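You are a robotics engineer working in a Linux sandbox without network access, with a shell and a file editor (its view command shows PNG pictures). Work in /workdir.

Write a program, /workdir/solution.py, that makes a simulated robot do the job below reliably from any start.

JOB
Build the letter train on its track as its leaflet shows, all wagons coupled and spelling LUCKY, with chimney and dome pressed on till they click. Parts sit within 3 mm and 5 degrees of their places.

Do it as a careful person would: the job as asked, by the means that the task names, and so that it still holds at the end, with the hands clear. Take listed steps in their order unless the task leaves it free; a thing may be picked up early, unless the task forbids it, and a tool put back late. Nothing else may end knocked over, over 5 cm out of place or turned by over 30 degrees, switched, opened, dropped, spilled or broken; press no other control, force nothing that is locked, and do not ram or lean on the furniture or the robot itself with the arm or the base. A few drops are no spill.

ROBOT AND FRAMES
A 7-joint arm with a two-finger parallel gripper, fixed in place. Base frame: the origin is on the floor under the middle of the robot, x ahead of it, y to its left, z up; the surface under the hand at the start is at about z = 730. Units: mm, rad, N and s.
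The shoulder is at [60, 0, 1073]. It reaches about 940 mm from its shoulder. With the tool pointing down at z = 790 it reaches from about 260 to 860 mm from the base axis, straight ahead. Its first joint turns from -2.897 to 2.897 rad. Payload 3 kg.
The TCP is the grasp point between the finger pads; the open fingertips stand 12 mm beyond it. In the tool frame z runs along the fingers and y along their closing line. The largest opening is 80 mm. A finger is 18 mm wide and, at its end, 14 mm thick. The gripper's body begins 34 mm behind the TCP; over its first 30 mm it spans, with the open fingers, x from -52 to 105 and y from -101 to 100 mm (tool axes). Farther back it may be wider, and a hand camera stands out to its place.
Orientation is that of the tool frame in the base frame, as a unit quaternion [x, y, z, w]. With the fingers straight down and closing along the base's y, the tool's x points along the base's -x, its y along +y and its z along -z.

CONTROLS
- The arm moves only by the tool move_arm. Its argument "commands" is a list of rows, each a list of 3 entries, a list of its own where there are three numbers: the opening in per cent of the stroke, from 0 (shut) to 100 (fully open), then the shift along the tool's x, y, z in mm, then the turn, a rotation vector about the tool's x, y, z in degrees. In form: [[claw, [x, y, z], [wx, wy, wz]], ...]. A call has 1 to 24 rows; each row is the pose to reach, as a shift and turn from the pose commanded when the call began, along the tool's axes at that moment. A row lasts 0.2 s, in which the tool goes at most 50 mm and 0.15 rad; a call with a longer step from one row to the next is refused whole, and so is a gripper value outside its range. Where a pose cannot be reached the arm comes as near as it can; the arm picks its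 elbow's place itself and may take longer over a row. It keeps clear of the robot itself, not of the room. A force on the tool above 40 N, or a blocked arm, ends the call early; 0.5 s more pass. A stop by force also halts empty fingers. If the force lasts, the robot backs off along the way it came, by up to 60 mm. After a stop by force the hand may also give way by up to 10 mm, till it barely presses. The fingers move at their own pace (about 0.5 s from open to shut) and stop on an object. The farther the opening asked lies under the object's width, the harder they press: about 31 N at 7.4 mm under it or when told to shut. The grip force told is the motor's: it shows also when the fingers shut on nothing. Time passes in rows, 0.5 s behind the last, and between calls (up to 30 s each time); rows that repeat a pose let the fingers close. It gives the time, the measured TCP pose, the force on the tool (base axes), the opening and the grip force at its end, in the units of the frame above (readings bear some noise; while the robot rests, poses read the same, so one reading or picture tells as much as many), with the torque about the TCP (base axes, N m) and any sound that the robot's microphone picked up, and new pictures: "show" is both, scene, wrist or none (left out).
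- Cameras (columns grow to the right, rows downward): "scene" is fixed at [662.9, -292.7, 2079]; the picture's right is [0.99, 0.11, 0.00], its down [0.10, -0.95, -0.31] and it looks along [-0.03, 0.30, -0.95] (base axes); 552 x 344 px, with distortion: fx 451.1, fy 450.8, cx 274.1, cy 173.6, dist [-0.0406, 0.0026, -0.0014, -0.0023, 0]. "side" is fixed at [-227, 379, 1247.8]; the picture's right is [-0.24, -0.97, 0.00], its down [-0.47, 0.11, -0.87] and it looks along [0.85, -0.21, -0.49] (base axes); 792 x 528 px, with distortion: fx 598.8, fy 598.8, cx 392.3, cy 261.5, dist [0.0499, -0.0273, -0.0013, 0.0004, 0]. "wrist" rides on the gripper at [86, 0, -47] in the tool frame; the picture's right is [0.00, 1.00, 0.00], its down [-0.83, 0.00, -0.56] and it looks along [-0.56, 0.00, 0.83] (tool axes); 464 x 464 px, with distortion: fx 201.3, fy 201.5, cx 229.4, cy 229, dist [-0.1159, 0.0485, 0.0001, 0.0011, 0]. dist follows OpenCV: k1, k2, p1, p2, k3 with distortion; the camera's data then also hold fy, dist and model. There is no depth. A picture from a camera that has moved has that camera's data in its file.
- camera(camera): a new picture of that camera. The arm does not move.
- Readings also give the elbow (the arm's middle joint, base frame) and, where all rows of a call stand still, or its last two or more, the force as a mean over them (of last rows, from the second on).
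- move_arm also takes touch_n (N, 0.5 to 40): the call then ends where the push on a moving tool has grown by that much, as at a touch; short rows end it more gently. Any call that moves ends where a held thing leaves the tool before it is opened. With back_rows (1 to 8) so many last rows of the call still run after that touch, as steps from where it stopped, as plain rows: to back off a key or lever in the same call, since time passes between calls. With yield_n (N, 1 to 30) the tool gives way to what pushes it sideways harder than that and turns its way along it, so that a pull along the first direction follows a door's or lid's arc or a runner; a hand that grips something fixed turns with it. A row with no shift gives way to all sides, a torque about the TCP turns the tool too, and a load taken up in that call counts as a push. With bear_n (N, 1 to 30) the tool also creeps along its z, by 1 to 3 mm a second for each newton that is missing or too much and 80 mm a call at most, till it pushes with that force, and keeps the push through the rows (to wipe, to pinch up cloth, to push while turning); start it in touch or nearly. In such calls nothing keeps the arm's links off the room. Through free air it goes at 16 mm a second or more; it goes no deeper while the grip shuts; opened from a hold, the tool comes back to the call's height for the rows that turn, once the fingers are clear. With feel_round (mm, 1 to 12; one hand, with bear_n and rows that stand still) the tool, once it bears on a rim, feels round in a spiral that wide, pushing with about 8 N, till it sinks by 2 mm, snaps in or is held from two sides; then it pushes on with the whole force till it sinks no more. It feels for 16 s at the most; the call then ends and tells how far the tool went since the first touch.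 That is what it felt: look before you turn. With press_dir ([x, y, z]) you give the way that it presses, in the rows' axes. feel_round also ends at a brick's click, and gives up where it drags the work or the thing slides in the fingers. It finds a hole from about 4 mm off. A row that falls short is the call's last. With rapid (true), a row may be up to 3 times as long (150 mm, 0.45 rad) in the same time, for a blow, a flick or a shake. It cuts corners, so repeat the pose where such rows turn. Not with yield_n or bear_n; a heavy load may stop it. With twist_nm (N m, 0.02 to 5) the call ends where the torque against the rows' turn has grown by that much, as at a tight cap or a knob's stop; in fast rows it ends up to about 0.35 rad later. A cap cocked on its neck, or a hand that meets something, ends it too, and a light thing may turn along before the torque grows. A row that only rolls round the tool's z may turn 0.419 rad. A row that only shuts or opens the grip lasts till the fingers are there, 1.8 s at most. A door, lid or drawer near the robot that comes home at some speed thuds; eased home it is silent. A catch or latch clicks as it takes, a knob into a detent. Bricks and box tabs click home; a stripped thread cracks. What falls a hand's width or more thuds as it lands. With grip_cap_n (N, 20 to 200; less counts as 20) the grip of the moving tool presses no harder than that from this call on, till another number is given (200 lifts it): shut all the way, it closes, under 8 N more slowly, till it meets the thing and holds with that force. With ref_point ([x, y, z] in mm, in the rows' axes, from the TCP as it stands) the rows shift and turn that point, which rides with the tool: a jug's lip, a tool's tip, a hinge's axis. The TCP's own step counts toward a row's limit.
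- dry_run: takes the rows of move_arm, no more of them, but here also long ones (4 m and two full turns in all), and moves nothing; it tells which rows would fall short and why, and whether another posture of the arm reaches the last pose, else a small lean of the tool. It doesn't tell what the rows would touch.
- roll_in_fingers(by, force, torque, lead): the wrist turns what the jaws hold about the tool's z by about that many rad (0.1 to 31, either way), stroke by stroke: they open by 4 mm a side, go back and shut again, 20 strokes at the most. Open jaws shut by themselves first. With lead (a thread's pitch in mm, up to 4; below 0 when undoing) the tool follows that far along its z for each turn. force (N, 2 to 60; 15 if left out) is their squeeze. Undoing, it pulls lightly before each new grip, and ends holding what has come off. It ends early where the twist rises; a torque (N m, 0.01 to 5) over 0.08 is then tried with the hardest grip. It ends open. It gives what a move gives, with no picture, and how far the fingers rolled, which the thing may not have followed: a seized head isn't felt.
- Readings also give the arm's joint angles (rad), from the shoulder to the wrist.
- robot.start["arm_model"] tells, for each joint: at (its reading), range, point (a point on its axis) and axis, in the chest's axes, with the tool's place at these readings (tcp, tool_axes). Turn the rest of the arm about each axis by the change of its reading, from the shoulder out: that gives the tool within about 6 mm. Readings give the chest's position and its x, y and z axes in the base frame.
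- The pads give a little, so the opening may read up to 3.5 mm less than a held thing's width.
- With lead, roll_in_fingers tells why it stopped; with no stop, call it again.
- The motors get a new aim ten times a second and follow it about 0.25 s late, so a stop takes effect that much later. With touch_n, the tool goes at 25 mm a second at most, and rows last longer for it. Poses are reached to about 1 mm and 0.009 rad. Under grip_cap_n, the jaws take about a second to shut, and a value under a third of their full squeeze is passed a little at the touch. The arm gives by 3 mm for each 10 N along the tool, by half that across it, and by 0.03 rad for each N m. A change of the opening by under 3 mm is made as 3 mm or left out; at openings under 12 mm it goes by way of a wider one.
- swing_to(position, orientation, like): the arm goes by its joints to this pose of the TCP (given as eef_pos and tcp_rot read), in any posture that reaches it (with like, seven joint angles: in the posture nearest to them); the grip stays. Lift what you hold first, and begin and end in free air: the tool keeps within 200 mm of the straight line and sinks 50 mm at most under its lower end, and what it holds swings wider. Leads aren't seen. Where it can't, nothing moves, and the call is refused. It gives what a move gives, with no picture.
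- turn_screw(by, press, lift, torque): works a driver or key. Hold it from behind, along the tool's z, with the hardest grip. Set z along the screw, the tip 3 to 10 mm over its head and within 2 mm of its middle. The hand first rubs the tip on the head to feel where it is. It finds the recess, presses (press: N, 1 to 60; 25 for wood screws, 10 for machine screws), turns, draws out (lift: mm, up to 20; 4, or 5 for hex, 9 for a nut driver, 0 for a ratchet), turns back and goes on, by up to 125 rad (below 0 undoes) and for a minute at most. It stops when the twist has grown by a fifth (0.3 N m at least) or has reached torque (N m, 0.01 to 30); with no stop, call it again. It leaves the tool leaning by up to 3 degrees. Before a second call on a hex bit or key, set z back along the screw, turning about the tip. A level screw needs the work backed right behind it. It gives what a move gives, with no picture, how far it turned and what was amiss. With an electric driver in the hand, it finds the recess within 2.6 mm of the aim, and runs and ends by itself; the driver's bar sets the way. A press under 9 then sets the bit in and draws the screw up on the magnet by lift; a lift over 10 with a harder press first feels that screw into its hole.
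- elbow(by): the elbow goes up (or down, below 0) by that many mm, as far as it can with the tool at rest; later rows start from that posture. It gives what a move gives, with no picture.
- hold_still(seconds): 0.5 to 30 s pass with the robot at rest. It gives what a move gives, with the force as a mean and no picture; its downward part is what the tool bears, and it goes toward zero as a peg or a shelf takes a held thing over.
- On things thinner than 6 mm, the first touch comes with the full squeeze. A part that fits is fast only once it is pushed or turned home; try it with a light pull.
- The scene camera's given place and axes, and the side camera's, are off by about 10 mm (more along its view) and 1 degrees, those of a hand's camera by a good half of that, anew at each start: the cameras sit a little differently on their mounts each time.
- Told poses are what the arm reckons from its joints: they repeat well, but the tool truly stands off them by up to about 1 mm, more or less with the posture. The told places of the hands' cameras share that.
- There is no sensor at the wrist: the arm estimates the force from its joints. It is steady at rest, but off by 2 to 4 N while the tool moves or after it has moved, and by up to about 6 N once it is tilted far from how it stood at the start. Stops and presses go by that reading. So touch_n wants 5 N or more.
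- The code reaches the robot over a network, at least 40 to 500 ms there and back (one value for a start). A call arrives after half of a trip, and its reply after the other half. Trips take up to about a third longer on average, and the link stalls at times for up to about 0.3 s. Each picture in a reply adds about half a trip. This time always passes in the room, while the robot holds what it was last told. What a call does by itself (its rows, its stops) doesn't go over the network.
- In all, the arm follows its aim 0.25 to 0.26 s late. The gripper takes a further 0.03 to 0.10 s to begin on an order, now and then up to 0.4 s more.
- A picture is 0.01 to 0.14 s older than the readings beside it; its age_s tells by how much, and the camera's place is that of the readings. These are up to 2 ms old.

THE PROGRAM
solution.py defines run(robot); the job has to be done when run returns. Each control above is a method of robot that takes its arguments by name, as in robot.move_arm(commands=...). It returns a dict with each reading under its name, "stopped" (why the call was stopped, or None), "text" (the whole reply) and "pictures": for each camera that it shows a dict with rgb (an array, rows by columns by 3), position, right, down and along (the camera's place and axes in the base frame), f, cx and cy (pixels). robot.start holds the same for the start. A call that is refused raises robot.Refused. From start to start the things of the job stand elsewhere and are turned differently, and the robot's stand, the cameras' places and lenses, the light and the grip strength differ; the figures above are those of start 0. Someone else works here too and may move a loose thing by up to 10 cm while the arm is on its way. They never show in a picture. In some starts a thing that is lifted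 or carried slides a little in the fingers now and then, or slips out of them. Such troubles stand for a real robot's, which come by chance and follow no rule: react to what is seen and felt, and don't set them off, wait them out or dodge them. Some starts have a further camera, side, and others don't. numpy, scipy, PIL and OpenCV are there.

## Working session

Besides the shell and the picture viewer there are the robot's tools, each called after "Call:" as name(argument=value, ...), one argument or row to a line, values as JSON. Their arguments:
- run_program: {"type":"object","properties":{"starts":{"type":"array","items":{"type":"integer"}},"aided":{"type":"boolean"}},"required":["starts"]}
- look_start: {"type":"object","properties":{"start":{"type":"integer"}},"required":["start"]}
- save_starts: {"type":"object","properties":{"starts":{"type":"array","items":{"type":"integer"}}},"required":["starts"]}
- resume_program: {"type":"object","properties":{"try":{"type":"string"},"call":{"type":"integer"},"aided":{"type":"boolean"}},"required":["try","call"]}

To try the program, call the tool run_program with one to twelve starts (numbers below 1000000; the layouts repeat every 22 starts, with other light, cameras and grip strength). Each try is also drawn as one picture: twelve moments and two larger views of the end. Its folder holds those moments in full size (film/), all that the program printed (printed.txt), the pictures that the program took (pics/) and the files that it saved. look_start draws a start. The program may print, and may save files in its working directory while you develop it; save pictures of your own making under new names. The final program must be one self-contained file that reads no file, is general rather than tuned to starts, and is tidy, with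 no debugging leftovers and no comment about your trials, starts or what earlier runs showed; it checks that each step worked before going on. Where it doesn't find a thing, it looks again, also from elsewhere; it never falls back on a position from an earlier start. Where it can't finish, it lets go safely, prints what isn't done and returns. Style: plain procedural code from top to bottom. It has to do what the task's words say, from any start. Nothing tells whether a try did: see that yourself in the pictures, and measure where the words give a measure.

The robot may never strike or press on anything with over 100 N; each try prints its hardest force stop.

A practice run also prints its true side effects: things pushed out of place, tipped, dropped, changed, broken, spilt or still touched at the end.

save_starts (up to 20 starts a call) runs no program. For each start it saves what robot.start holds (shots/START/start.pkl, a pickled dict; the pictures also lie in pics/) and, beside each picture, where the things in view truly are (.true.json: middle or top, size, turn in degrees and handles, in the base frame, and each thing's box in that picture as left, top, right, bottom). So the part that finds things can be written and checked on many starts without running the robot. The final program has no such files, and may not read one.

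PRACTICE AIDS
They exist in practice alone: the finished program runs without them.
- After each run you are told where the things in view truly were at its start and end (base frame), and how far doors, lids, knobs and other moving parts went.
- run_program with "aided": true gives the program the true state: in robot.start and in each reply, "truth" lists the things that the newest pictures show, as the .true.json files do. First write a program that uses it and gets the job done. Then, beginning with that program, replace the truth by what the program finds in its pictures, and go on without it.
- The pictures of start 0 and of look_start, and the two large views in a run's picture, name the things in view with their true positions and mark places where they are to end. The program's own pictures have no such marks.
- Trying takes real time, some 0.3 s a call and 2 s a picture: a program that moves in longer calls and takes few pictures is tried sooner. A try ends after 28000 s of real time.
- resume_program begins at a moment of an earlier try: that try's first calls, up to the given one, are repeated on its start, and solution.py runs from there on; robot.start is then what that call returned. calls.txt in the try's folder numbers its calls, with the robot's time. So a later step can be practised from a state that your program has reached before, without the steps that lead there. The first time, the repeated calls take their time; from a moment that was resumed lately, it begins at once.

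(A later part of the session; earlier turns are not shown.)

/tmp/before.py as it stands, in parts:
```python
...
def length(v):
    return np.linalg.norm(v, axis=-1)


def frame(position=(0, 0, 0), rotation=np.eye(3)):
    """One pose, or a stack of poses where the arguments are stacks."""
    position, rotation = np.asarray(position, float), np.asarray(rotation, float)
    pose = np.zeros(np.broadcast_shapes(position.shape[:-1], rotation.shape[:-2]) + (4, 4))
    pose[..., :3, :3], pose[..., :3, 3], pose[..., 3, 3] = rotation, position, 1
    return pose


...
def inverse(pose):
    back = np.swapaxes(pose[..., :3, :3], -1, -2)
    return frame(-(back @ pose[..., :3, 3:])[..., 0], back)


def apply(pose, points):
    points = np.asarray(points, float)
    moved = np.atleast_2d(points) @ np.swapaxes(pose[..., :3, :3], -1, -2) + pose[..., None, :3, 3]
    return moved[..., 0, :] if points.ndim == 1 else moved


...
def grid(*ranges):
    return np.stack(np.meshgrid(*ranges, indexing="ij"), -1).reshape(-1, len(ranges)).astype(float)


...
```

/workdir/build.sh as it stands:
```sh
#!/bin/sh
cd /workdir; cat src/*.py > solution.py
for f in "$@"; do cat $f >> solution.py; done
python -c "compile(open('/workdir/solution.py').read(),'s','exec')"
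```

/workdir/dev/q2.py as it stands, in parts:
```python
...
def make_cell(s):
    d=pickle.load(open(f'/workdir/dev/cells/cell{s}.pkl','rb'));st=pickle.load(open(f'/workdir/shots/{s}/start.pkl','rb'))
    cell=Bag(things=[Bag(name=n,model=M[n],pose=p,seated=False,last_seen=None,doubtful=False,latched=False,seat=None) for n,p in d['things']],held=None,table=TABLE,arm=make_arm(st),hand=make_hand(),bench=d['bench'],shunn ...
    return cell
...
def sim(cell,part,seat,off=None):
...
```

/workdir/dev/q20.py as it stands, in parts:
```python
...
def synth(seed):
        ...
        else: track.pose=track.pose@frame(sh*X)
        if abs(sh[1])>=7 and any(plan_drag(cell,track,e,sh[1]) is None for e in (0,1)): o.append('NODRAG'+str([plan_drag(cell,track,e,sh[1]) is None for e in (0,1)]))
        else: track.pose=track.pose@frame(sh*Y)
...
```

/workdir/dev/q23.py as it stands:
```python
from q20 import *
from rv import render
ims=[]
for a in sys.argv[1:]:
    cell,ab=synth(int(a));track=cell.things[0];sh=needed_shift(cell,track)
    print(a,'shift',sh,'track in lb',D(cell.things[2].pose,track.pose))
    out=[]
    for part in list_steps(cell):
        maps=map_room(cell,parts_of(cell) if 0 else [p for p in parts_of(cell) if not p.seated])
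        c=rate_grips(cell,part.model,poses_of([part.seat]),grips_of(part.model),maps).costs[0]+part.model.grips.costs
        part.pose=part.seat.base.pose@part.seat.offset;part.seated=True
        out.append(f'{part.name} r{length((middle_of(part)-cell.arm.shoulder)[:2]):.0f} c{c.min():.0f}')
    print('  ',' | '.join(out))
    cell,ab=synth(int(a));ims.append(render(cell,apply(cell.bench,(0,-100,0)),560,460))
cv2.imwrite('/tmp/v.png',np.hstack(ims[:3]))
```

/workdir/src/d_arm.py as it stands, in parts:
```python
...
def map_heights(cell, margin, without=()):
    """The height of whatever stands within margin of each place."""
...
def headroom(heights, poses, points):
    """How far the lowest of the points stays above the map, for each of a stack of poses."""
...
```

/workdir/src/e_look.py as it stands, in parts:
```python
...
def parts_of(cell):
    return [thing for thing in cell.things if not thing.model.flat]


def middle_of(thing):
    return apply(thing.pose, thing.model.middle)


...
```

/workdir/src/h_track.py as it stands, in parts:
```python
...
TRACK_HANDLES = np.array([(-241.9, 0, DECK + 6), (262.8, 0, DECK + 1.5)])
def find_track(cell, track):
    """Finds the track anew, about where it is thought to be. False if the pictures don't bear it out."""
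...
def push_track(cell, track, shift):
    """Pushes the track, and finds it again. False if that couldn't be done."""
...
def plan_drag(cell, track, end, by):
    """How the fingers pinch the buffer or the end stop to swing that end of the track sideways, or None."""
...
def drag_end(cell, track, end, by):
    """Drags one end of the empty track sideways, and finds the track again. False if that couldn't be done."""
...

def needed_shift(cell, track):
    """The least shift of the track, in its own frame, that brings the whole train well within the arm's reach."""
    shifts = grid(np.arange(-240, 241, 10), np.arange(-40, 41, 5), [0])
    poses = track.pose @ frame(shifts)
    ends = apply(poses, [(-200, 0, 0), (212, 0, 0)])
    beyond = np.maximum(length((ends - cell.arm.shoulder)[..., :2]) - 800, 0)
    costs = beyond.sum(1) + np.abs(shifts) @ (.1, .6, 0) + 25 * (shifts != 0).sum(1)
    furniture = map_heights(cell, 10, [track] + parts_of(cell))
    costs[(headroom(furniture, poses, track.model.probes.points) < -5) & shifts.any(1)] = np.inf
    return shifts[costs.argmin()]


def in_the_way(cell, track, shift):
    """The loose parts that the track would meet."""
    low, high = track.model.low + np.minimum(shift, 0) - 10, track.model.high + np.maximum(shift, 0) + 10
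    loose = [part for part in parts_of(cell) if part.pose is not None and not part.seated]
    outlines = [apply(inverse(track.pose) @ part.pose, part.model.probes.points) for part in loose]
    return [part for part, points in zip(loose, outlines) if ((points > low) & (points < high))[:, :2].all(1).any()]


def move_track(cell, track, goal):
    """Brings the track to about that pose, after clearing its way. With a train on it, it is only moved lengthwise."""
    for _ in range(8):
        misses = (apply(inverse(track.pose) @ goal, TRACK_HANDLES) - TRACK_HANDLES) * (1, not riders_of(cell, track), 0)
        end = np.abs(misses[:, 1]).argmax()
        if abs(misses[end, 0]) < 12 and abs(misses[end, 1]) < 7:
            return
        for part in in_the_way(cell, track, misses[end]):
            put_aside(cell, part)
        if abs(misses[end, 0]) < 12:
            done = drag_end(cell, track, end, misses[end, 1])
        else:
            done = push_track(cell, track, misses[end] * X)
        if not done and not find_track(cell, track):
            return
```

```bash
cd /workdir; cat src/f_plan.py; cat src/b_models.py | sed -n 60,240p
```

```text
# ---------------------------------------------------------------- grips and plans

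BLIND = 60


def sample_grips(model):
    """Tool poses on a part at which both pads hold it, with the width held, the opening needed and a cost."""
    centre = model.middle * Z
    reach = 6 * int(length(model.corners - centre).max() / 6 + 3)
    span = np.arange(-reach, reach + 1)
    cells, pad = grid(span, span), grid(np.arange(-8, 9), np.arange(-8, 9))
    off_grooves = (np.abs(pad) > 2).all(1)
    x, z = grid(span[12:-12:1 if model.round else 2], span[12:-12:1 if model.round else 2]).T.astype(int) + reach
    ceiling = np.interp(span - span[x, None], (-21, -20, 23, 24, 64, 65), (-40, -34, -34, -60, -60, -34))
    found = []
    for closing in (Y, Z, -Z) if model.round else (Y, -Y, X, -X, Z, -Z):
        along = Y if closing[2] else -Z
        down = np.c_[np.cross(closing, along), closing, along]
        origins = centre + cells @ down[:, ::2].T
        faces = np.array([100 - cast(model, origins + 100 * way, -way)[0].clip(0, 200) for way in (closing, -closing)])
        for pitch in turn(Y, np.arange(0, 1 if model.round and closing[2] else 360, 15)):
            source = np.clip(np.round(cells @ pitch[::2, ::2].T) + reach, 0, 2 * reach).astype(int)
            relief = faces[:, source @ (len(span), 1)].reshape(2, len(span), -1)
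            inner, outer, shank, channel = (ndimage.maximum_filter(relief, (1, *size))
                                            for size in ((13, 13), (21, 21), (25, 29), (25, 1)))
            top, nearest = inner[:, x, z], np.where(relief[0] > -99, span, 999).min(1)
            channel = np.maximum.accumulate(channel, 2)[:, x, z + 11]
            opening = top.sum(0) + 2 * (channel - top).max(0) + 9
            fits = ((outer[:, x, z] - top < .9) & (shank[:, x, np.maximum(z - 23, 0)] - top < 3.5)).all(0)
            fits &= (top.sum(0) > 8) & (opening < 79) & (nearest - span[z, None] > ceiling).all(1)
            under = relief[:, x[fits, None] + pad[:, 0].astype(int), z[fits, None] + pad[:, 1].astype(int)]
            touch = (under > top[:, fits, None] - .4).all(0)
            share = touch / np.maximum(touch.sum(1, keepdims=True), 1)
            middle = share @ pad
            spread = np.einsum("nk,ki,kj->nij", share, pad, pad) - middle[:, :, None] * middle[:, None]
            narrow, wide = np.sqrt(np.abs(np.linalg.eigvalsh(spread)) + 1e-6).T
            local = np.c_[span[x], (top[0] - top[1]) / 2, span[z]][fits]
            contact = centre + (local + np.insert(middle, 1, 0, 1)) @ (down @ pitch).T
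            cost = 4 / wide + 2 / (narrow + 1) + length(middle) / 5 + length(contact[:, :2]) / 12 + contact[:, 2] / 60
            cost += 3 * (wide < 2.2) + np.where((touch & off_grooves).sum(1) > 2, 0, np.inf)
            cost += 10 * (cost > 10)
            poses = frame(centre + (local - 3 * Z) @ (down @ pitch).T, down @ pitch)
            good = choice_of_grips(model, poses, opening[fits], cost)
            found.append((poses[good], top.sum(0)[fits][good], opening[fits][good], cost[good], 0 * good + len(found)))
    return Bag(**dict(zip(("poses", "widths", "openings", "costs", "kinds"), map(np.concatenate, zip(*found)))))


def floor_room(model, poses, openings):
    """For each way in which a part can lie or stand: how far the fingertips of each grip stay above the floor."""
    floors = np.vstack([model.rests, model.tilts, [np.eye(4)]]) @ model.twins[::12 if model.round else 1, None]
    tools = floors.reshape(-1, 1, 4, 4) @ poses
    x, y, z, height = np.moveaxis(tools[..., 2, :], -1, 0)
    return height + 12 * z - 9 * np.abs(x) - (openings / 2 + 14) * np.abs(y)


def choice_of_grips(model, poses, openings, costs):
    """Of grips from one direction: a spread of the firm and of the slim ones, and the firmest for each two rests."""
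    order = np.argsort(costs)[:(costs < 10).sum()]
    firm = order[costs[order] < min(costs.min(initial=9) + 2, 6.5)]
    slim = np.flatnonzero((openings < 20) & (costs < 22))
    chosen = [firm[::1 + len(firm) // 50], order[::1 + len(order) // 15], slim[::1 + len(slim) // 20]]
    rooms = floor_room(model, poses[order], openings[order])
    for one, other in combinations([*(rooms > 2.2), *(rooms > 4)], 2):
        chosen.append(order[one & other][:1])
    return np.unique(np.concatenate(chosen))


def some(grips, index):
    return Bag(**{key: values[index] for key, values in vars(grips).items()})


def sample_rests(model):
    """The ways in which a part lies still, as poses on the plane z = 0."""
    centre = np.average(model.skin.points, 0, model.skin.areas)
    tipped = turn(Z, np.arange(0, 360, 30)) @ turn(X, 14) @ -Z
    rests = np.zeros((0, 4, 4))
    faces = ConvexHull(model.corners - centre).equations
    for down in faces[np.argsort(-faces[:, 3]), :3]:
        rotation = Rotation.align_vectors(-Z, down)[0].as_matrix()
        points = (model.corners - centre) @ rotation.T
        height = -points[:, 2].min()
        known = (rests[:, 2, :3] @ model.twins[:, :3, :3] @ -down > .95).any()
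        square = np.abs(down).max() > .9 and down[2] < .5
        if square and not known and ((points @ tipped.T).max(0) > height - .05).all():
            rests = np.concatenate([rests, frame(Z * height - rotation @ centre, rotation)[None]])
    return steadied(model, rests)


def sample_tilts(model):
    """Slanted poses from which a round part falls into one of its rests, and the number of that rest."""
    centre = np.average(model.skin.points, 0, model.skin.areas)
    tilts, rests = np.zeros((0, 4, 4)), []
    for number, rest in enumerate(model.rests if model.round else ()):
        for way in (Y,) if rest[2, 2] > .9 else (Y, -Y):
            rotations = turn(way, np.arange(0, 56)) @ rest[:3, :3]
            heights = -(rotations @ (model.corners - centre).T)[:, 2].min(1)
            safe = int(.55 * heights.argmax())
            if safe > 10:
                tilts = np.vstack([tilts, [frame(Z * heights[safe] - rotations[safe] @ centre, rotations[safe])]])
                rests.append(number)
    return tilts, rests


def steadied(model, poses):
    """Spins a round part about its axis, so that its y is level."""
    spin = np.degrees(np.arctan2(poses[..., 2, 1], poses[..., 2, 0]))
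    return poses @ frame(rotation=turn(Z, spin)) if model.round else poses


def finger_room(cell, heights, tools, openings, step):
    fingers = [tools @ frame(side * Y * openings[:, None] / 2, turn(Z, 90 - 90 * side)) for side in (1, -1)]
    return np.minimum(*(headroom(heights, finger, cell.hand.finger[::step]) for finger in fingers))


def hand_room(cell, heights, tools, openings, step=1):
    """How far the hand stays above the map in each pose; step thins out the points tested."""
    return np.minimum(finger_room(cell, heights, tools, openings, step),
                      headroom(heights, tools, cell.hand.body[::step]))


def failures_near(cell, tools):
    """For each tool pose: how often one much like it has failed."""
    distances, angles = gap(tools, np.reshape(cell.shunned, (-1, 1, 4, 4)))
    return ((distances < 25) & (angles < 22)).sum(0)


def rate_grips(cell, model, poses, grips, maps, rough=False, askew=0):
    """For each pose of a part and each grip: the best way for the arm to be there, and its cost (inf if none)."""
    twins = model.twins[::6 if rough and model.round else 1]
    tools = (steadied(model, poses)[:, None] @ twins)[:, None] @ grips.poses[:, None]
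    tools[..., :3, :3] = turn(Z, askew) @ tools[..., :3, :3]
    shape, tools = tools.shape[:3], tools.reshape(-1, 4, 4)
    widths, openings = (np.broadcast_to(values[:, None], shape).ravel() for values in (grips.widths, grips.openings))
    lean = np.degrees(np.arccos(np.clip(-tools[:, 2, 2], -1, 1)))
    index = np.flatnonzero((lean < 77) & (np.abs(tools[:, 2, 1]) < .75))
    for back, spread, step in ((0, openings, 23), (0, widths, 1), (0, openings, 1), (15, openings, 3),
                               (35, openings, 3), (55, openings, 3)):
        index = index[hand_room(cell, maps.tight, tools[index] @ frame(-back * Z), spread[index], step) > 1.2]
    costs, joints = np.full(len(tools), np.inf), np.zeros((len(tools), 7))
    joints[index], strain = solve_joints(cell.arm, tools[index])
    index, strain = index[np.isfinite(strain)], strain[np.isfinite(strain)]
    room = hand_room(cell, maps.wide, tools[index], openings[index], 2)
    costs[index] = strain + (lean[index] / 40) ** 2 + np.clip(4 - room, 0, 6) / 4
    wrists = forward(cell.arm, joints[index])[2]
    costs[index[wrists[:, 2] < maps.coarse[map_cells(wrists)] + 70]] = np.inf
    costs[index] += 4 * failures_near(cell, tools[index]) + .04 * length(joints[index] - cell.joints)
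    best = costs.reshape(shape).argmin(2) + np.arange(shape[0] * shape[1]).reshape(shape[:2]) * shape[2]
    return Bag(costs=costs[best], tools=tools[best], joints=joints[best])


def map_room(cell, without, setbacks=0):
    """Height maps with three margins. The least margin shrinks with each setback, to nothing after the second."""
    tight, wide = map_heights(cell, 2, without), map_heights(cell, 6, without)
    tight = cv2.erode(tight, cv2.getStructuringElement(cv2.MORPH_CROSS, (3, 3)), iterations=min(setbacks, 2))
    return Bag(tight=tight, wide=wide, coarse=cv2.dilate(wide, np.ones((101, 101))))


def make_place(base, offset, entry=0, ahead=None, proud=0, settles=None):
    """A pose on a base. A part is lowered in by entry, may couple to the one ahead, and is let go proud of the pose."""
    return Bag(base=base, offset=offset, entry=entry, ahead=ahead, proud=proud, settles=settles)


def parking_places(cell, part):
    """Places at which a part could be put down for a while: the boards' free slots, and their near edges.

    At an edge the hand can lean low, because it hangs out over the table. Each place names the one it settles in.
    """
    model, places = part.model, []
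    tight, wide = map_heights(cell, 8, [part]), map_heights(cell, 26, [part])
    for board in (thing for thing in placed(cell) if thing.model.paint == BOARD):
        top, half = board.pose[2, 3] + BOARD_TOP, board.model.high[0] - model.radius - 8
        for (number, rest), heading in product(enumerate(model.rests), frame(rotation=turn(Z, np.arange(0, 360, 30)))):
            poses = heading @ np.vstack([[rest], model.tilts[np.equal(model.tilted, number)]])
            corners = apply(poses[0], model.corners)
            y = board.model.low[1] + 7 + 5 * model.round - corners[corners[:, 2] < 1, 1].min()
            spots = frame(grid(np.linspace(-half, half, 9), [y], [BOARD_TOP]))
            spots = spots[tight[map_cells(apply(board.pose @ spots @ poses[0], model.probes.points))].max(1) < top + 3]
            for spot in spots[np.unique(np.linspace(0, len(spots) - 1, min(len(spots), 3 - model.round)).astype(int))]:
                places += [make_place(board, offset, settles=len(places)) for offset in spot @ poses]
        for (x, size), heading in product(board.model.slots, (0, 180)):
            if size == model.tenon and wide[map_cells(apply(board.pose, (x, 51, 0)))] < top + 3:
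                places.append(make_place(board, frame((x, 51, BOARD_TOP), turn(Z, heading)), 10, settles=len(places)))
    return places


def poses_of(places):
    return np.array([shifted(place.base.pose @ place.offset, Z * place.proud) for place in places])


def rate_picks(cell, part, grips, maps, twists):
    """Like rate_grips for a part as it lies, but also for grips that turn it a little as the fingers close."""
    ways = []
    for degrees in twists:
        wider = some(grips, slice(None))
        wider.openings = np.minimum(grips.openings + abs(degrees) * .8, 80)
        way = some(rate_grips(cell, part.model, part.pose[None], wider, maps, askew=degrees), 0)
        way.openings, way.twists = wider.openings, degrees + 0 * wider.openings
        if degrees:
            index = np.flatnonzero(np.isfinite(way.costs))
            x, y, z = np.moveaxis(apply(inverse(way.tools[index]) @ part.pose, part.model.skin.points), -1, 0)
            free = np.minimum(grips.widths[index, None] + 1 + abs(degrees) * .8, 72) / 2 + 3 * (z < -10)
            struck = ((np.abs(x) < 12) & (z < 13.3) & (np.abs(y) > free)) | (z < -31)
            way.costs[index] += np.where(struck.any(1), np.inf, 4 + (degrees / 8) ** 2)
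        ways.append(way)
    best = np.argmin([way.costs for way in ways], 0), np.arange(len(grips.costs))
    return Bag(**{key: np.array([vars(way)[key] for way in ways])[best] for key in vars(ways[0])})


def shortlist(model, usable):
    """For each direction of the hand and each two situations, the best grip that would do in both."""
    grips = model.grips
    order, chosen = np.argsort(grips.costs), []
    for first, second in combinations([*usable, *(floor_room(model, grips.poses, grips.openings) > 2.2)], 2):
        both = order[(first & second)[order]]
        chosen.append(both[np.unique(grips.kinds[both], return_index=True)[1]])
    return np.unique(np.concatenate(chosen))


def direct_costs(cell, part, seat, maps):
    """For each grip: how the part would be picked, and the cost of taking it on to its seat."""
    grips = grips_of(part.model)
    onward = rate_grips(cell, part.model, poses_of([seat]), grips, maps).costs[0] if seat else grips.costs + np.inf
    return rate_picks(cell, part, grips, maps, (0,)), onward


def plan_move(cell, part, seat, maps, keep_off=None):
    """The first grip on a part's way to its seat, and the places at which it may be set down.

    Where one grip can't take it there, the way leads over the boards, where the part is gripped anew.
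    If there is no such way either, the plan is a blind one: to take the part into the open, however it then lies.
    Without a seat, the part is just put out of the way, far from the point keep_off.
    """
    model, places = part.model, [seat] if seat else []
    pick, onward = direct_costs(cell, part, seat, maps)
    grips, remaining = model.grips, np.zeros(len(places))
    if (pick.costs + grips.costs + onward).min() > 9:
        if not model.round and pick.costs.min() > 6:
            pick = rate_picks(cell, part, grips, maps, (0, -8, 8, -16, 16, -24, 24))
        parkings = parking_places(cell, part)
        if parkings and np.isfinite(pick.costs).any():
            index = shortlist(model, [np.isfinite(pick.costs), np.isfinite(onward)])
            there = rate_grips(cell, model, poses_of(parkings), some(grips, index), maps, rough=True).costs
            ahead = np.array([np.inf if seat else 3 - place.entry / 4 for place in parkings])
            if keep_off is not None:
                ahead[length(poses_of(parkings)[:, :3, 3] - keep_off) < 220] = np.inf
            for _ in range(4):
                if seat:
                    leaving = 3 + (there + (grips.costs + onward)[index]).min(1, initial=np.inf)
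                    ahead = np.minimum(ahead, leaving[[place.settles for place in parkings]])
                onward[index] = np.minimum(onward[index], (there + ahead[:, None]).min(0))
            places, remaining = places + parkings, np.r_[remaining, ahead]
    total = pick.costs + grips.costs + np.minimum(onward, BLIND)
    best = total.argmin()
    if np.isfinite(total[best]):
        return Bag(grip=some(grips, [best]), pick=some(pick, best), cost=total[best],
                   places=places, remaining=remaining)


def blockers(cell, part, plan):
    """The loose parts that are in the hand's way, if a much better plan than this one could be made without them."""
    loose = [other for other in parts_of(cell) if other.pose is not None and not other.seated and other is not part]
    maps, limit = map_room(cell, [part] + loose), plan.cost - 10 if plan else np.inf
    plan = plan_move(cell, part, part.seat, maps)
    if plan is None or plan.cost > limit:
        return []
    place, ends = choose_place(cell, part, plan, plan.grip, maps), [plan.pick.tools]
    if place and place.asked is part.seat:
        ends.append(place.base.pose @ place.offset @ plan.grip.poses[0])
    tools = np.vstack([np.array(ends) @ frame(-back * Z) for back in (0, 25, 55)])
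    load = apply(inverse(plan.grip.poses[0]), part.model.probes.points)
    hand = apply(tools, np.vstack([hand_points(cell, plan.pick.openings), load])).reshape(-1, 3)

    def touched(other):
        outline = apply(other.pose, other.model.probes.points)
        return (outline[:, 2] + 3 > np.array([hand[near, 2].min(initial=np.inf) for near in
                                              KDTree(hand[:, :2]).query_ball_point(outline[:, :2], 7)])).any()
    return list(filter(touched, loose))


def choose_place(cell, part, plan, grip, maps):
    """The best of a plan's places for a part held in this grip, with the tool's pose and the joints for it."""
    if not plan.places:
        return None
    ways = rate_grips(cell, part.model, poses_of(plan.places), grip, maps)
    best = (ways.costs[:, 0] + np.minimum(plan.remaining, BLIND)).argmin()
    if np.isfinite(ways.costs[best, 0]):
        place, way = plan.places[best], some(ways, (best, 0))
        offset = inverse(place.base.pose) @ way.tools @ inverse(grip.poses[0])
        return Bag(base=place.base, offset=offset, entry=place.entry, joints=way.joints, asked=place)


def grips_of(model):
    if model.grips is None:
        model.rests = sample_rests(model)
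        model.tilts, model.tilted = sample_tilts(model)
        model.grips = sample_grips(model)
    return model.grips



def depth_outside(model, points):
    """About how far each point lies outside the model; negative within it."""
    beyond = points @ model.planes[:, :3].T + model.planes[:, 3]
    return np.maximum.reduceat(beyond, model.starts, axis=-1).min(-1)


def cast(model, origins, rays):
    """How far along each ray the model begins (inf at a miss), and at which of its planes."""
    normals = model.planes[:, :3].astype(np.float32)
    beyond = np.atleast_2d(origins).astype(np.float32) @ normals.T + model.planes[:, 3].astype(np.float32)
    rate = np.atleast_2d(rays).astype(np.float32) @ normals.T
    rate[np.abs(rate) < 1e-6] = 1e-6
    crossing = -beyond / rate
    entries = np.where(rate < 0, crossing, -1e9)
    enter = np.maximum.reduceat(entries, model.starts, axis=1)
    leave = np.minimum.reduceat(np.where(rate > 0, crossing, 1e9), model.starts, axis=1)
    depth = np.where((enter < leave) & (leave > 0), enter, np.inf).min(1)
    return depth, (entries == depth[:, None]).argmax(1)


def sample_skin(model, spacing):
    """Evenly spread points on the model, with their normals, paints and areas."""
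    found = []
    for axis in range(3):
        counts = np.ceil((model.high - model.low) / spacing).astype(int)
        counts[axis] = 1
        cells = (model.high - model.low) / counts
        origins = model.low + (grid(*map(np.arange, counts)) + .5) * cells
        for way in (np.eye(3)[axis], -np.eye(3)[axis]):
            depth, plane = cast(model, origins - 600 * way, way)
            normals = model.planes[plane, :3]
            keep = np.isfinite(depth) & (np.abs(normals).argmax(1) == axis)
            found.append(((origins[keep] + (depth[keep, None] - 600) * way), normals[keep],
                          model.paints[plane[keep]], cells.prod() / cells[axis] / np.abs(normals[keep, axis])))
    return Bag(**dict(zip(("points", "normals", "paints", "areas"), map(np.concatenate, zip(*found)))))


def sample_edges(model, solids, spacing):
    """Points on the edges that can show in a picture, with the normals on either side."""
    edges = np.vstack([solid.edges for solid in solids])
    flat = np.concatenate([[solid.flat] * len(solid.edges) for solid in solids])
    span = length(edges[:, 1] - edges[:, 0])
    counts = np.maximum(np.round(span / spacing), 1).astype(int)
    which = np.repeat(np.arange(len(edges)), counts)
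    part = np.concatenate([(np.arange(count) + .5) / count for count in counts])[:, None]
    start, end, left, right = edges[which].transpose(1, 0, 2)
    points, tangents = start + part * (end - start), unit(end - start)
    across = np.cross(tangents, left)
    buried = sum(depth_outside(model, points + .15 * (np.cos(a) * left + np.sin(a) * across)) < 0
                 for a in (np.arange(12) + .37) * np.pi / 6)
    sharp = (left * right).sum(1) < .87
    keep = np.where(flat[which], buried < 9, np.where(sharp, (buried != 6) & (buried < 11), buried <= 6))
    return Bag(points=points[keep], tangents=tangents[keep], left=left[keep], right=right[keep],
               sharp=(sharp | flat[which])[keep], share=(span / counts)[which][keep])


def sample_aspects(model, count):
    """For each direction of DIRECTIONS: the area that the model shows, and points that fill it evenly."""
    scatter = (.5 + np.arange(3 * count)[:, None] * (.7548776662, .5698402910)) % 1
    areas, points, paints = [], [], []
    for way in DIRECTIONS:
        across = np.linalg.svd(way[None])[2][1:]
        outline = model.corners @ across.T
        low, size = outline.min(0), np.ptp(outline, axis=0)
        origins = (low + scatter * size) @ across + 600 * way
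        depth, plane = cast(model, origins, -way)
        hits = np.flatnonzero(np.isfinite(depth))
        areas.append(size.prod() * len(hits) / len(scatter))
        hits = np.resize(hits, count)
        points.append(origins[hits] - depth[hits, None] * way)
        paints.append(model.paints[plane[hits]])
    return Bag(areas=np.array(areas), points=np.array(points, np.float32), paints=np.array(paints))


def join(paint, solids):
    corners = np.vstack([solid.corners for solid in solids])
    paints = [PAINTS.index(solid.paint or paint) for solid in solids]
    low, high = corners.min(0), corners.max(0)
    return Bag(paint=PAINTS.index(paint), corners=corners, low=low, high=high, middle=(low + high) / 2,
               radius=length(corners - (low + high) / 2).max(), planes=np.vstack([solid.planes for solid in solids]),
               starts=np.cumsum([0] + [len(solid.planes) for solid in solids[:-1]]),
               paints=np.repeat(paints, [len(solid.planes) for solid in solids]),
               hulls=[solid.corners for solid, paint in zip(solids, paints) if paint >= BLACK])


def assemble(paint, solids, spacing=2.0, twins=(0,), flat=False, tenon=None, slots=()):
    """A model of several solids. twins are the turns about z that leave it the same.

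    A flat thing stays level on the table, and is known by the table around it too.
    A tenon is given by its half length, half width and depth.
    """
    solids = solids + ([plug(*tenon)] if tenon else [])
    model = join(paint, solids)
    model.tenon, model.slots, model.grips = tenon and tenon[:2], slots, None
    model.flat, model.twins, model.round = flat, frame(rotation=turn(Z, np.array(twins))), len(twins) > 2
    model.edges = sample_edges(model, solids, spacing)
    model.skin = sample_skin(model, 1.8)
    model.probes = sample_skin(model, np.sqrt(model.skin.areas.sum() / 420))
    (x0, y0, _), (x1, y1, _) = model.low - 25, model.high + 25
    surround = [box(x0, x1, y0, y1, -1, 0, "table")] if flat else []
    model.aspects = sample_aspects(join(paint, solids + surround), 400 if flat else 128)
    return model


def running_gear(half, axles):
    """Body, wheels and coupling pin of a vehicle; x points to the rear, and z = 0 is under the wheels."""
    solids = [box(-half, half, -18, 18, 9, 27.7), box(half, half + 13.8, -5, 5, 9, 12.2), peg(half + 9, 2.5, 12.2, 22)]
    for x, side in grid(axles, (-1, 1)):
        solids.append(lathe((x, 0, 10.9), side * Y, [(18, 10.8), (22.1, 10.8), (22.7, 10.2)], "black"))
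        solids.append(patch(circle((x, side * 22.7, 10.9), Y, 4), side * Y, "pale"))
    return solids


def letter(paint, outlines, twins=(0,)):
    """A letter on its foot plate; it reads from -y, and z = 0 is under the plate."""
    strokes = [loft([[(x, y, z) for x, z in outline] for y in (-6.87, 6.87)]) for outline in outlines]
    return assemble(paint, [box(-23, 23, -9, 9, 0, 4.5)] + strokes, twins=twins, tenon=(12, 4, 10))


def make_models():
    def bar(x0, x1, z0, z1):
        return [(x0, z0), (x1, z0), (x1, z1), (x0, z1)]

    def mirrored(outlines):
        return outlines + [[(-x, z) for x, z in outline] for outline in outlines]

    def board(half, slots):
        mouths = [patch(rect(x - dx - .3, x + dx + .3, 50.7 - dy, 51.3 + dy, BOARD_TOP), Z, "black")
                  for x, (dx, dy) in slots]
        return assemble("board", [box(-half, half, -95, 95, 0, BOARD_TOP)] + mouths, 5, flat=True, slots=slots)

    top, any_turn = 52.6, np.arange(0, 360, 15)
    mouth = patch(circle((0, 0, 0), Z, 3.5), -Z, "black")
    arch = [(-23.9, 0)] + [(23.9 * y, 12.6 - 5.2 * y * y) for y in np.linspace(-1, 1, 11)] + [(23.9, 0)]
    crown = [(11.4 + 8 * np.sin(a), 8.5 * np.cos(a) ** .86) for a in np.radians([0, 20, 40, 60, 80])]
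    return {
        "track": assemble("wood", [
            box(-271.8, 271.8, -45, 45, 1.8, DECK), box(-248.4, -235.3, -29.6, 29.6, DECK, 44.9, "red"),
            box(257, 268.5, -29.5, 29.5, DECK, 32.7), patch(rect(-235.3, 245.8, 17, 24, DECK), Z, "wood"),
            patch(rect(-235.3, 245.8, -24, -17, DECK), Z, "wood")], 4, flat=True),
        "engine board": board(160, [(-92, (15, 6)), (10, (7, 10)), (99, (7, 10))]),
        "letter board": board(190, [(x, (12, 4)) for x in range(-140, 141, 70)]),
        "leaflet": assemble("pale", [
            loft([[(x, 0, 0), (x, 141, 263), (x, 143, 262), (x, 2.5, 0)] for x in (-212, 212)]),
            box(-212, 212, 2, 140, 0, 2)], 6, flat=True),
        "chassis": assemble("red", running_gear(50.9, (-33, 0, 33)) + [
            patch(rect(-35.3, -4.7, -6.3, 6.3, 27.7), Z, "red"),
            patch(rect(23.7, 38.3, -10.3, 10.3, 27.7), Z, "red")]),
        "wagon": assemble("blue", running_gear(28, (-15, 15)) + [
            lathe((-37, 0, 0), Z, [(14, 7.25), (19, 7.25)]), box(-32, -28, -4.1, 4.1, 14, 19),
            patch(circle((-37, 0, 19), Z, 3.2), Z, "blue"), patch(rect(-12.3, 12.3, -4.3, 4.3, 27.7), Z, "blue")]),
        "boiler": assemble("green", [
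            lathe((0, 0, 19.9), X, [(-30, 17), (30, 17)], count=32), box(-27.75, 27.75, -10.65, 10.65, 0, 10),
            box(-27.75, 27.75, -8, 8, 28, 37.5), peg(-18.2, 3.2, 37.5, 46), peg(10.7, 3.2, 37.5, 46),
            lathe((0, 0, 19.9), X, [(-30, 14.5), (-31, 14.5), (-32.6, 8.3)], "pale", 24)], tenon=(15, 6, 10)),
        "cab": assemble("red", [
            box(-17.85, 17.85, -18.85, 18.85, 0, 51.7), patch(rect(-7.3, 7.3, -10.3, 10.3, 51.7), Z, "red")] + [
            patch([(x, side * 18.85, z) for x, z in bar(-11.2, 11.2, 25.5, 44.3)], side * Y, "pale")
            for side in (-1, 1)], twins=(0, 180), tenon=(7, 10, 10)),
        "roof": assemble("black", [loft([[(x, y, z) for y, z in arch] for x in (-20.9, 20.9)])],
                         twins=(0, 180), tenon=(7, 10, 8)),
        "chimney": assemble("black", [
            lathe((0, 0, 0), Z, [(0, 7.35), (19, 7.35)], count=24),
            lathe((0, 0, 0), Z, [(19, 7.35), (26.7, 10.3), (29, 10.3)], count=24), mouth], 1.5, any_turn),
        "dome": assemble("yellow", [lathe((0, 0, 0), Z, [(0, 8.5)] + crown, count=24), mouth], 1.5, any_turn),
        "L": letter("red", [bar(-16.7, -5.1, 4.5, top), bar(-5.1, 18.9, 4.5, 15.3)]),
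        "U": letter("orange", [[(-12, 4.5), (12, 4.5), (6, 15.6), (-6, 15.6)]] + mirrored([
            [(9.1, 18.7), (19.9, 12.7), (19.9, top), (9.1, top)],
            [(6, 15.6), (12, 4.5), (19.9, 12.7), (9.1, 18.7)]]), (0, 180)),
        "C": letter("yellow", [
            [(-11, 4.5), (19, 4.5), (19, 15.3), (-5, 15.3)], [(-11, 4.5), (-5, 15.3), (-8, 18.3), (-19, 12.5)],
            [(-19, 12.5), (-8, 18.3), (-8, 38.9), (-19, 44.6)], [(-19, 44.6), (-8, 38.9), (-5, 41.9), (-11, top)],
            [(-5, 41.9), (19, 41.9), (19, top), (-11, top)]]),
        "K": letter("green", [bar(-18.7, -8.1, 4.5, top), [(-10, 15.4), (19.7, top), (5.9, top), (-10, 31.5)],
                              [(7.7, 4.5), (22.7, 4.5), (-10, 37.8), (-10, 24.8)]]),
        "Y": letter("purple", [bar(-5.8, 5.8, 4.5, 24.8)] + mirrored([
            [(5.8, 24.8), (21.8, top), (9, top), (0, 35.2), (0, 24.8)]]), (0, 180)),
    }
```

```bash
cd /workdir/dev; timeout 550 python q23.py 47 114 178 209 288
```

```text
47 shift [  0. -35.   0.] track in lb [-221.14  208.37    0.23] [-0.  -0.1 -2.5]
   chassis r810 c9 | wagon r799 c5 | wagon r798 c4 | wagon r804 cinf | wagon r816 cinf | wagon r835 cinf | boiler r815 c2 | cab r806 c3 | roof r806 c3 | chimney r819 c2 | dome r813 c5 | L r799 c4 | U r798 c2 | C r804 c3 | K r816 c4 | Y r835 c4
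114 shift [0. 0. 0.] track in lb [-149.27  181.27    0.69] [0.1 0.  0.3]
   chassis r792 c3 | wagon r794 c4 | wagon r803 c4 | wagon r818 cinf | wagon r840 cinf | wagon r868 cinf | boiler r793 c2 | cab r791 c2 | roof r791 c2 | chimney r795 c2 | dome r792 c3 | L r794 c4 | U r803 c2 | C r818 c3 | K r840 c5 | Y r868 c5
178 shift [0. 0. 0.] track in lb [-246.8   189.78    0.72] [ 0.  -0.   2.4]
   chassis r809 cinf | wagon r802 cinf | wagon r803 cinf | wagon r810 cinf | wagon r825 cinf | wagon r846 cinf | boiler r814 c2 | cab r806 c3 | roof r806 c3 | chimney r817 c2 | dome r812 c5 | L r801 c4 | U r803 c2 | C r811 c3 | K r825 c4 | Y r846 c5
209 shift [0. 0. 0.] track in lb [-246.8   189.78    0.72] [ 0.  -0.   2.4]
   chassis r804 c10 | wagon r800 c6 | wagon r804 cinf | wagon r814 cinf | wagon r831 cinf | wagon r854 cinf | boiler r808 c2 | cab r802 c3 | roof r802 c3 | chimney r810 c2 | dome r806 c5 | L r800 c4 | U r804 c2 | C r814 c3 | K r831 c4 | Y r855 c5
288 shift [0. 0. 0.] track in lb [-229.15  169.12    0.74] [ 0.  -0.   1.7]
   chassis r788 c3 | wagon r785 c3 | wagon r790 c3 | wagon r802 c4 | wagon r820 c7 | wagon r845 cinf | boiler r791 c2 | cab r786 c2 | roof r786 c2 | chimney r793 c2 | dome r789 c3 | L r785 c3 | U r790 c2 | C r802 c3 | K r821 c4 | Y r845 c5
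```

```bash
cd /workdir/dev; cat > q24.py <<'EOF'
from q20 import *
def info(cell,tag):
    track=cell.things[0];sh=needed_shift(cell,track)
    p=apply(inverse(track.pose),cell.arm.shoulder)
    print(tag,'shoulder in track frame',p[:2].round(),'shift',sh[:2],flush=True)
for s in range(22): info(make_cell(s),f'L{s}')
for s in (47,114,178,209,288): info(synth(s)[0],f'S{s}')
EOF
timeout 550 python q24.py; head -30 q2.py
```

```text
L0 shoulder in track frame [-243. -622.] shift [0. 0.]
L1 shoulder in track frame [ -94. -736.] shift [0. 0.]
L2 shoulder in track frame [-122. -692.] shift [0. 0.]
L3 shoulder in track frame [-280. -675.] shift [-70.   0.]
L4 shoulder in track frame [-217. -708.] shift [0. 0.]
L5 shoulder in track frame [-195. -736.] shift [-100.    0.]
L6 shoulder in track frame [ -16. -760.] shift [0. 0.]
L7 shoulder in track frame [-165. -719.] shift [0. 0.]
L8 shoulder in track frame [414. 715.] shift [240.   0.]
L9 shoulder in track frame [-264. -625.] shift [0. 0.]
L10 shoulder in track frame [-175. -647.] shift [0. 0.]
L11 shoulder in track frame [-202. -766.] shift [-180.    0.]
L12 shoulder in track frame [-122. -638.] shift [0. 0.]
L13 shoulder in track frame [-254. -729.] shift [-140.    0.]
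L14 shoulder in track frame [-120. -682.] shift [0. 0.]
L15 shoulder in track frame [-101. -632.] shift [0. 0.]
L16 shoulder in track frame [ -31. -807.] shift [  0. -40.]
L17 shoulder in track frame [250. 742.] shift [160.   0.]
L18 shoulder in track frame [ -92. -732.] shift [0. 0.]
L19 shoulder in track frame [ -63. -590.] shift [0. 0.]
L20 shoulder in track frame [-146. -640.] shift [0. 0.]
L21 shoulder in track frame [  -4. -700.] shift [0. 0.]
S47 shoulder in track frame [ -35. -798.] shift [  0. -35.]
S114 shoulder in track frame [-144. -790.] shift [0. 0.]
S178 shoulder in track frame [ -59. -801.] shift [0. 0.]
S209 shoulder in track frame [ -89. -799.] shift [0. 0.]
S288 shoulder in track frame [-102. -784.] shift [0. 0.]
from common import *
def make_cell(s):
    d=pickle.load(open(f'/workdir/dev/cells/cell{s}.pkl','rb'));st=pickle.load(open(f'/workdir/shots/{s}/start.pkl','rb'))
    cell=Bag(things=[Bag(name=n,model=M[n],pose=p,seated=False,last_seen=None,doubtful=False,latched=False,seat=None) for n,p in d['things']],held=None,table=TABLE,arm=make_arm(st),hand=make_hand(),bench=d['bench'],shunned=[],models=M,clicked=False);note(cell,st)
    return cell
lean=lambda t:int(np.degrees(np.arccos(np.clip(-t[2,2],-1,1))))
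def sim(cell,part,seat,off=None):
    txt=part.name+':'
    for hop in range(6):
        if part.pose is None: return txt+'NOPOSE'
        maps=map_room(cell,[part]);p=plan_move(cell,part,seat,maps,off)
        if (p is None or p.cost>22) and seat and hop<3:
            B=blockers(cell,part,p);txt+='blocked{'+' '.join(sim(cell,b,None,middle_of(part)) for b in B)+'}'
            if B: continue
        for sb in (1,2):
            if p is None: maps=map_room(cell,[part],sb);p=plan_move(cell,part,seat,maps,off);txt+=f'sb{sb}'
        if p is None: txt+=f'FAIL r{length((middle_of(part)-cell.arm.shoulder)[:2]):.0f} up{part.pose[2,:3].round(1)}';break
        pl=choose_place(cell,part,p,p.grip,maps)
        if pl is None: txt+=f'BLIND t{p.pick.twists} {p.grip.poses[0,:3,3].round()} {p.cost:.0f}';break
        new=pl.base.pose@pl.offset
        txt+=f"{'xyz'[np.abs(p.grip.poses[0,:3,1]).argmax()]}{lean(p.pick.tools)}{'t%d'%round(p.pick.twists) if p.pick.twists else ''}/{lean(new@p.grip.poses[0])}({p.cost:.0f})"
        part.pose=new if pl.asked is seat else poses_of([p.places[pl.asked.settles+(seat is not None)]])[0]
        if pl.asked is seat or seat is None: break
        txt+=f">[{'slot' if pl.entry else round(new[2,2],1)}]"
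    return txt
if __name__=='__main__':
  only=[a for a in sys.argv[1:] if not a.isdigit()]
  for s in [int(a) for a in sys.argv[1:] if a.isdigit()]:
    cell=make_cell(s);t0=time.time();o=[]
    track=cell.things[0];sh=needed_shift(cell,track)
```

```bash
cd /workdir; cp -r src /tmp/src_before; python - <<'EOF'
import re
p='/workdir/src/h_track.py';s=open(p).read()
old=s[s.index('def needed_shift'):s.index('def in_the_way')]
new='''def needed_shift(cell, track):
    """The least shift of the track, in its own frame, that brings the whole train well within the arm's reach.

    The hand can lean along the track with a vehicle, but not across it; so the reach square to the track is less.
    """
    shifts = grid(np.arange(-240, 241, 10), np.arange(-40, 41, 5), [0])
    poses = track.pose @ frame(shifts)
    ends = apply(poses, [(-200, 0, 0), (212, 0, 0)])
    beyond = np.maximum(length((ends - cell.arm.shoulder)[..., :2]) - 800, 0)
    square = np.abs(apply(inverse(track.pose), cell.arm.shoulder)[1] - shifts[:, 1])
    costs = beyond.sum(1) * (1 + (square > 775)) + 4 * np.maximum(square - 775, 0)
    costs += np.abs(shifts) @ (.1, .6, 0) + 25 * (shifts != 0).sum(1)
    furniture = map_heights(cell, 10, [track] + parts_of(cell))
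    costs[(headroom(furniture, poses, track.model.probes.points) < -5) & shifts.any(1)] = np.inf
    return shifts[costs.argmin()]


'''
open(p,'w').write(s.replace(old,new))
EOF
./build.sh; cd dev; cat common.py | head -20; timeout 550 python q24.py | tail -16; for s in 47 114; do python q20.py $s $((s+1)); done &  for s in 178 209 288; do python q20.py $s $((s+1)); done; wait
```

```text
import sys,pickle,glob,time,os,json
SRC='/workdir/src/'
for _f in sorted(glob.glob(SRC+'[a-z]*.py')): exec(compile(open(_f).read(),_f,'exec'),globals())
sys.path.insert(0,'/workdir/dev');from mont import mont
np.set_printoptions(suppress=True,linewidth=200,precision=2)
NAMES={'display track':'track','engine chassis':'chassis','engine boiler':'boiler','engine cab':'cab','cab roof':'roof','train wagon':'wagon','red letter':'L','orange letter':'U','yellow letter':'C','green letter':'K','purple letter':'Y','engine chimney':'chimney'}
SURV={int(f.split('start')[1].split('/')[0]):f for f in sorted(glob.glob('/workdir/runs/00[78]_*/survey.pkl'))}
SURV=dict(sorted(SURV.items()))
M=make_models()
def load(s):
    d=pickle.load(open(SURV[s],'rb'));V=[]
    for x in d['views']:
        v=make_view(x['p']);v.tool=x['tool'];v.width=x['width'];V.append(v)
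    return V,d['start']
def true_pose(t):
    m=M[NAMES[t['name']]];R=turn(Z,t['yaw']);return frame(np.array(t['centre'])-R@m.middle,R)
COL=np.array([(128,128,128),(40,90,130),(90,160,220),(255,255,150),(0,0,0),(0,0,255),(0,128,255),(0,230,255),(0,170,0),(255,80,0),(180,0,140),(255,255,255),(255,0,255)],np.uint8)
def canvas(lo,hi,n=900):
    im=np.full((n,n,3),255,np.uint8);lo=np.array(lo,float);hi=np.array(hi,float)
    f=lambda p:(((np.asarray(p)-lo)/(hi-lo)*(1,-1)+(0,1))*n).astype(int)
L11 shoulder in track frame [-202. -766.] shift [-180.    0.]
L12 shoulder in track frame [-122. -638.] shift [0. 0.]
L13 shoulder in track frame [-254. -729.] shift [-140.    0.]
L14 shoulder in track frame [-120. -682.] shift [0. 0.]
L15 shoulder in track frame [-101. -632.] shift [0. 0.]
L16 shoulder in track frame [ -31. -807.] shift [  0. -40.]
L17 shoulder in track frame [250. 742.] shift [160.   0.]
L18 shoulder in track frame [ -92. -732.] shift [0. 0.]
L19 shoulder in track frame [ -63. -590.] shift [0. 0.]
L20 shoulder in track frame [-146. -640.] shift [0. 0.]
L21 shoulder in track frame [  -4. -700.] shift [0. 0.]
S47 shoulder in track frame [ -35. -798.] shift [  0. -35.]
S114 shoulder in track frame [-144. -790.] shift [-150.  -20.]
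S178 shoulder in track frame [ -59. -801.] shift [-60. -25.]
S209 shoulder in track frame [ -89. -799.] shift [  0. -25.]
S288 shoulder in track frame [-102. -784.] shift [  0. -10.]
178 12 16 38 s shift[-60. -25.] aside Y:x12/17(9)
47 2 16 97 s shift[  0. -35.] NODRAG[False, True] wagon:blocked{}y0/0(62)>[1.0]blocked{}y0/0(62)>[1.0]blocked{}y0/0(62)>[1.0]y0/0(62)>[1.0]y0/0(62)>[1.0]y0/0(62)>[1.0] wagon:blocked{}y0/0(62)>[1.0]blocked{}y0/0(62)>[1.0]blocked{}y0/0(62)>[1.0]y0/0(62)>[1.0]y0/0(62)>[1.0]y0/0(62)>[1.0] wagon:blocked{}y24/0(63)>[1.0]blocked{}y0/0(62)>[1.0]blocked{}y0/0(62)>[1.0]y0/0(62)>[1.0]y0/0(62)>[1.0]y0/0(62)>[1.0]
114 3 16 21 s shift[-150.  -20.]
209 12 16 122 s shift[  0. -25.] aside Y:x12/17(9) NODRAG[False, True] wagon:blocked{}y0/0(62)>[1.0]blocked{}y0/0(62)>[1.0]blocked{}y0/0(62)>[1.0]y0/0(62)>[1.0]y0/0(62)>[1.0]y0/0(62)>[1.0] wagon:blocked{}y8/30(63)>[1.0]blocked{}y0/0(62)>[1.0]blocked{}y0/0(62)>[1.0]y0/0(62)>[1.0]y0/0(62)>[1.0]y0/0(62)>[1.0] wagon:blocked{}y0/0(62)>[1.0]blocked{}y0/0(62)>[1.0]blocked{}y0/0(62)>[1.0]y0/0(62)>[1.0]y0/0(62)>[1.0]y0/0(62)>[1.0] wagon:blocked{}x15/15(65)>[1.0]blocked{}y0/0(62)>[1.0]blocked{}y0/0(62)>[1.0]y0/0(62)>[1.0]y0/0(62)>[1.0]y0/0(62)>[1.0]
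288 4 16 32 s shift[  0. -10.] NODRAG[False, True] wagon:blocked{}y1/29(63)>[1.0]blocked{}y0/0(62)>[1.0]blocked{}y0/0(62)>[1.0]y0/0(62)>[1.0]y0/0(62)>[1.0]y0/0(62)>[1.0]
```

```bash
cd /workdir/dev; cat > q25.py <<'EOF'
from q20 import *
for s in (47,209,288,-16):
    cell=synth(s)[0] if s>0 else make_cell(-s);track=cell.things[0];home=track.pose;sh=needed_shift(cell,track)
    for dx in (0,-30,-60,-100):
        track.pose=home@frame((dx,0,0))
        r=length((apply(track.pose,TRACK_HANDLES)-cell.arm.shoulder)[:,:2]).round()
        a=[plan_drag(cell,track,e,sh[1]) is not None for e in (0,1)]
        keep=[(p,p.pose) for p in parts_of(cell)]
        for p,_ in keep: p.pose=None
        b=[plan_drag(cell,track,e,sh[1]) is not None for e in (0,1)]
        for p,q in keep: p.pose=q
        print(s,sh,dx,r,a,'no parts',b,flush=True)
EOF
timeout 550 python q25.py
```

```text
47 [  0. -35.   0.] 0 [824. 851.] [True, False] no parts [True, True]
47 [  0. -35.   0.] -30 [832. 841.] [True, True] no parts [True, True]
47 [  0. -35.   0.] -60 [841. 832.] [True, True] no parts [True, True]
47 [  0. -35.   0.] -100 [855. 822.] [True, True] no parts [True, True]
209 [  0. -25.   0.] 0 [814. 874.] [True, False] no parts [True, True]
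209 [  0. -25.   0.] -30 [821. 862.] [True, False] no parts [True, True]
209 [  0. -25.   0.] -60 [828. 851.] [True, True] no parts [True, True]
209 [  0. -25.   0.] -100 [839. 839.] [True, True] no parts [True, True]
288 [  0. -10.   0.] 0 [797. 865.] [True, False] no parts [True, True]
288 [  0. -10.   0.] -30 [802. 853.] [True, False] no parts [True, True]
288 [  0. -10.   0.] -60 [809. 842.] [True, False] no parts [True, True]
288 [  0. -10.   0.] -100 [820. 828.] [True, True] no parts [True, True]
-16 [  0. -40.   0.] 0 [835. 860.] [True, True] no parts [True, True]
-16 [  0. -40.   0.] -30 [843. 850.] [True, True] no parts [True, True]
-16 [  0. -40.   0.] -60 [852. 841.] [True, True] no parts [True, True]
-16 [  0. -40.   0.] -100 [865. 831.] [True, True] no parts [True, True]
```

```bash
cd /workdir; grep -n "def put_aside" -A22 src/g_work.py; python - <<'EOF'
p='/workdir/src/h_track.py';s=open(p).read()
old='''def move_track(cell, track, goal):'''
new='''def clear_end(cell, track, end):
    """Makes room for the hand at one end of the empty track: puts aside the part that is nearest to it."""
    handle = apply(track.pose, TRACK_HANDLES[end])
    near = [part for part in parts_of(cell) if part.pose is not None and length(middle_of(part) - handle) < 220]
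    if near:
        put_aside(cell, min(near, key=lambda part: length(middle_of(part) - handle)), handle)


def move_track(cell, track, goal):'''
s=s.replace(old,new)
old='''        if abs(misses[end, 0]) < 12:
            done = drag_end(cell, track, end, misses[end, 1])
        else:
            done = push_track(cell, track, misses[end] * X)
        if not done and not find_track(cell, track):
            return
'''
new='''        if abs(misses[end, 0]) >= 12:
            done = push_track(cell, track, misses[end] * X)
        else:
            if plan_drag(cell, track, end, misses[end, 1]) is None:
                clear_end(cell, track, end)
            done = drag_end(cell, track, end, misses[end, 1])
        if not done and not find_track(cell, track):
            return
'''
assert old in s
s=s.replace(old,new)
open(p,'w').write(s)
p='/workdir/dev/q20.py';s=open(p).read()
old="        if abs(sh[1])>=7 and any("
new='''        if abs(sh[1])>=7:
            put_aside=lambda cell,p,off=None:o.append('clear '+sim(cell,p,None,off))
            for e in (0,1):
                for _ in range(4):
                    if plan_drag(cell,track,e,sh[1]) is None: clear_end(cell,track,e)
        if abs(sh[1])>=7 and any('''
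s=s.replace(old,new)
s=s.replace("put_aside=lambda","clear_end.__globals__['put_aside']=lambda")
open(p,'w').write(s)
EOF
./build.sh; cd dev; for s in 47 ; do python q20.py $s $((s+1)); done &  cd /workdir/dev; for s in 209 288; do python q20.py $s $((s+1)); done; wait
```

```text
233:def put_aside(cell, part, keep_off=None):
234-    """Puts a part out of the way, on one of the boards."""
235-    for attempt in range(3):
236-        if (part.pose is not None or look_for(cell, part)) and examine(cell, part):
237-            maps = map_room(cell, [part], attempt)
238-            plan = plan_move(cell, part, None, maps, keep_off)
239-            if plan and move_part(cell, part, plan, maps):
240-                examine(cell, part, True)
241-                return
242-
243-
244-def plan_press(cell, part):
245-    """How the fingertips are set on a part to press it down its peg, or None.
246-
247-    Where the hand has to lean, the tips' low edge goes over the peg: a push on the rim would jam the part.
248-    The chimney stands ahead of the wheels, so its click can toss the engine's rear. It is therefore pressed
249-    with one finger, while the other hovers just over the roof.
250-    """
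251-    bearing, lean, spin = grid(np.arange(0, 360, 15), (0, 8, 16, 24, 36), (0, 180)).T
252-    rotations, guards = turn(Z, bearing) @ turn(Y, 180 - lean) @ turn(Z, spin), 0 * lean
253-    if part.name == "chimney":
254-        aside, side = grid(np.arange(-36, 37, 4), (1, -1)).T
255-        guarding = home_of(part)[:3, :3] @ turn(Y, -1.5) @ turn(X, aside) @ turn(Y, 180) @ turn(Z, 90 * side)
47 2 16 39 s shift[  0. -35.] clear U:y30/63(10)
209 12 16 61 s shift[  0. -25.] aside Y:x12/17(9) clear C:x60/32(14) wagon:blocked{}x15/15(65)>[1.0]blocked{}y0/0(62)>[1.0]blocked{}y0/0(62)>[1.0]y0/0(62)>[1.0]y0/0(62)>[1.0]y0/0(62)>[1.0]
288 4 16 35 s shift[  0. -10.] clear U:y30/63(10) wagon:blocked{}x4/29(64)>[1.0]blocked{}y0/0(62)>[1.0]blocked{}y0/0(62)>[1.0]y0/0(62)>[1.0]y0/0(62)>[1.0]y0/0(62)>[1.0]
```

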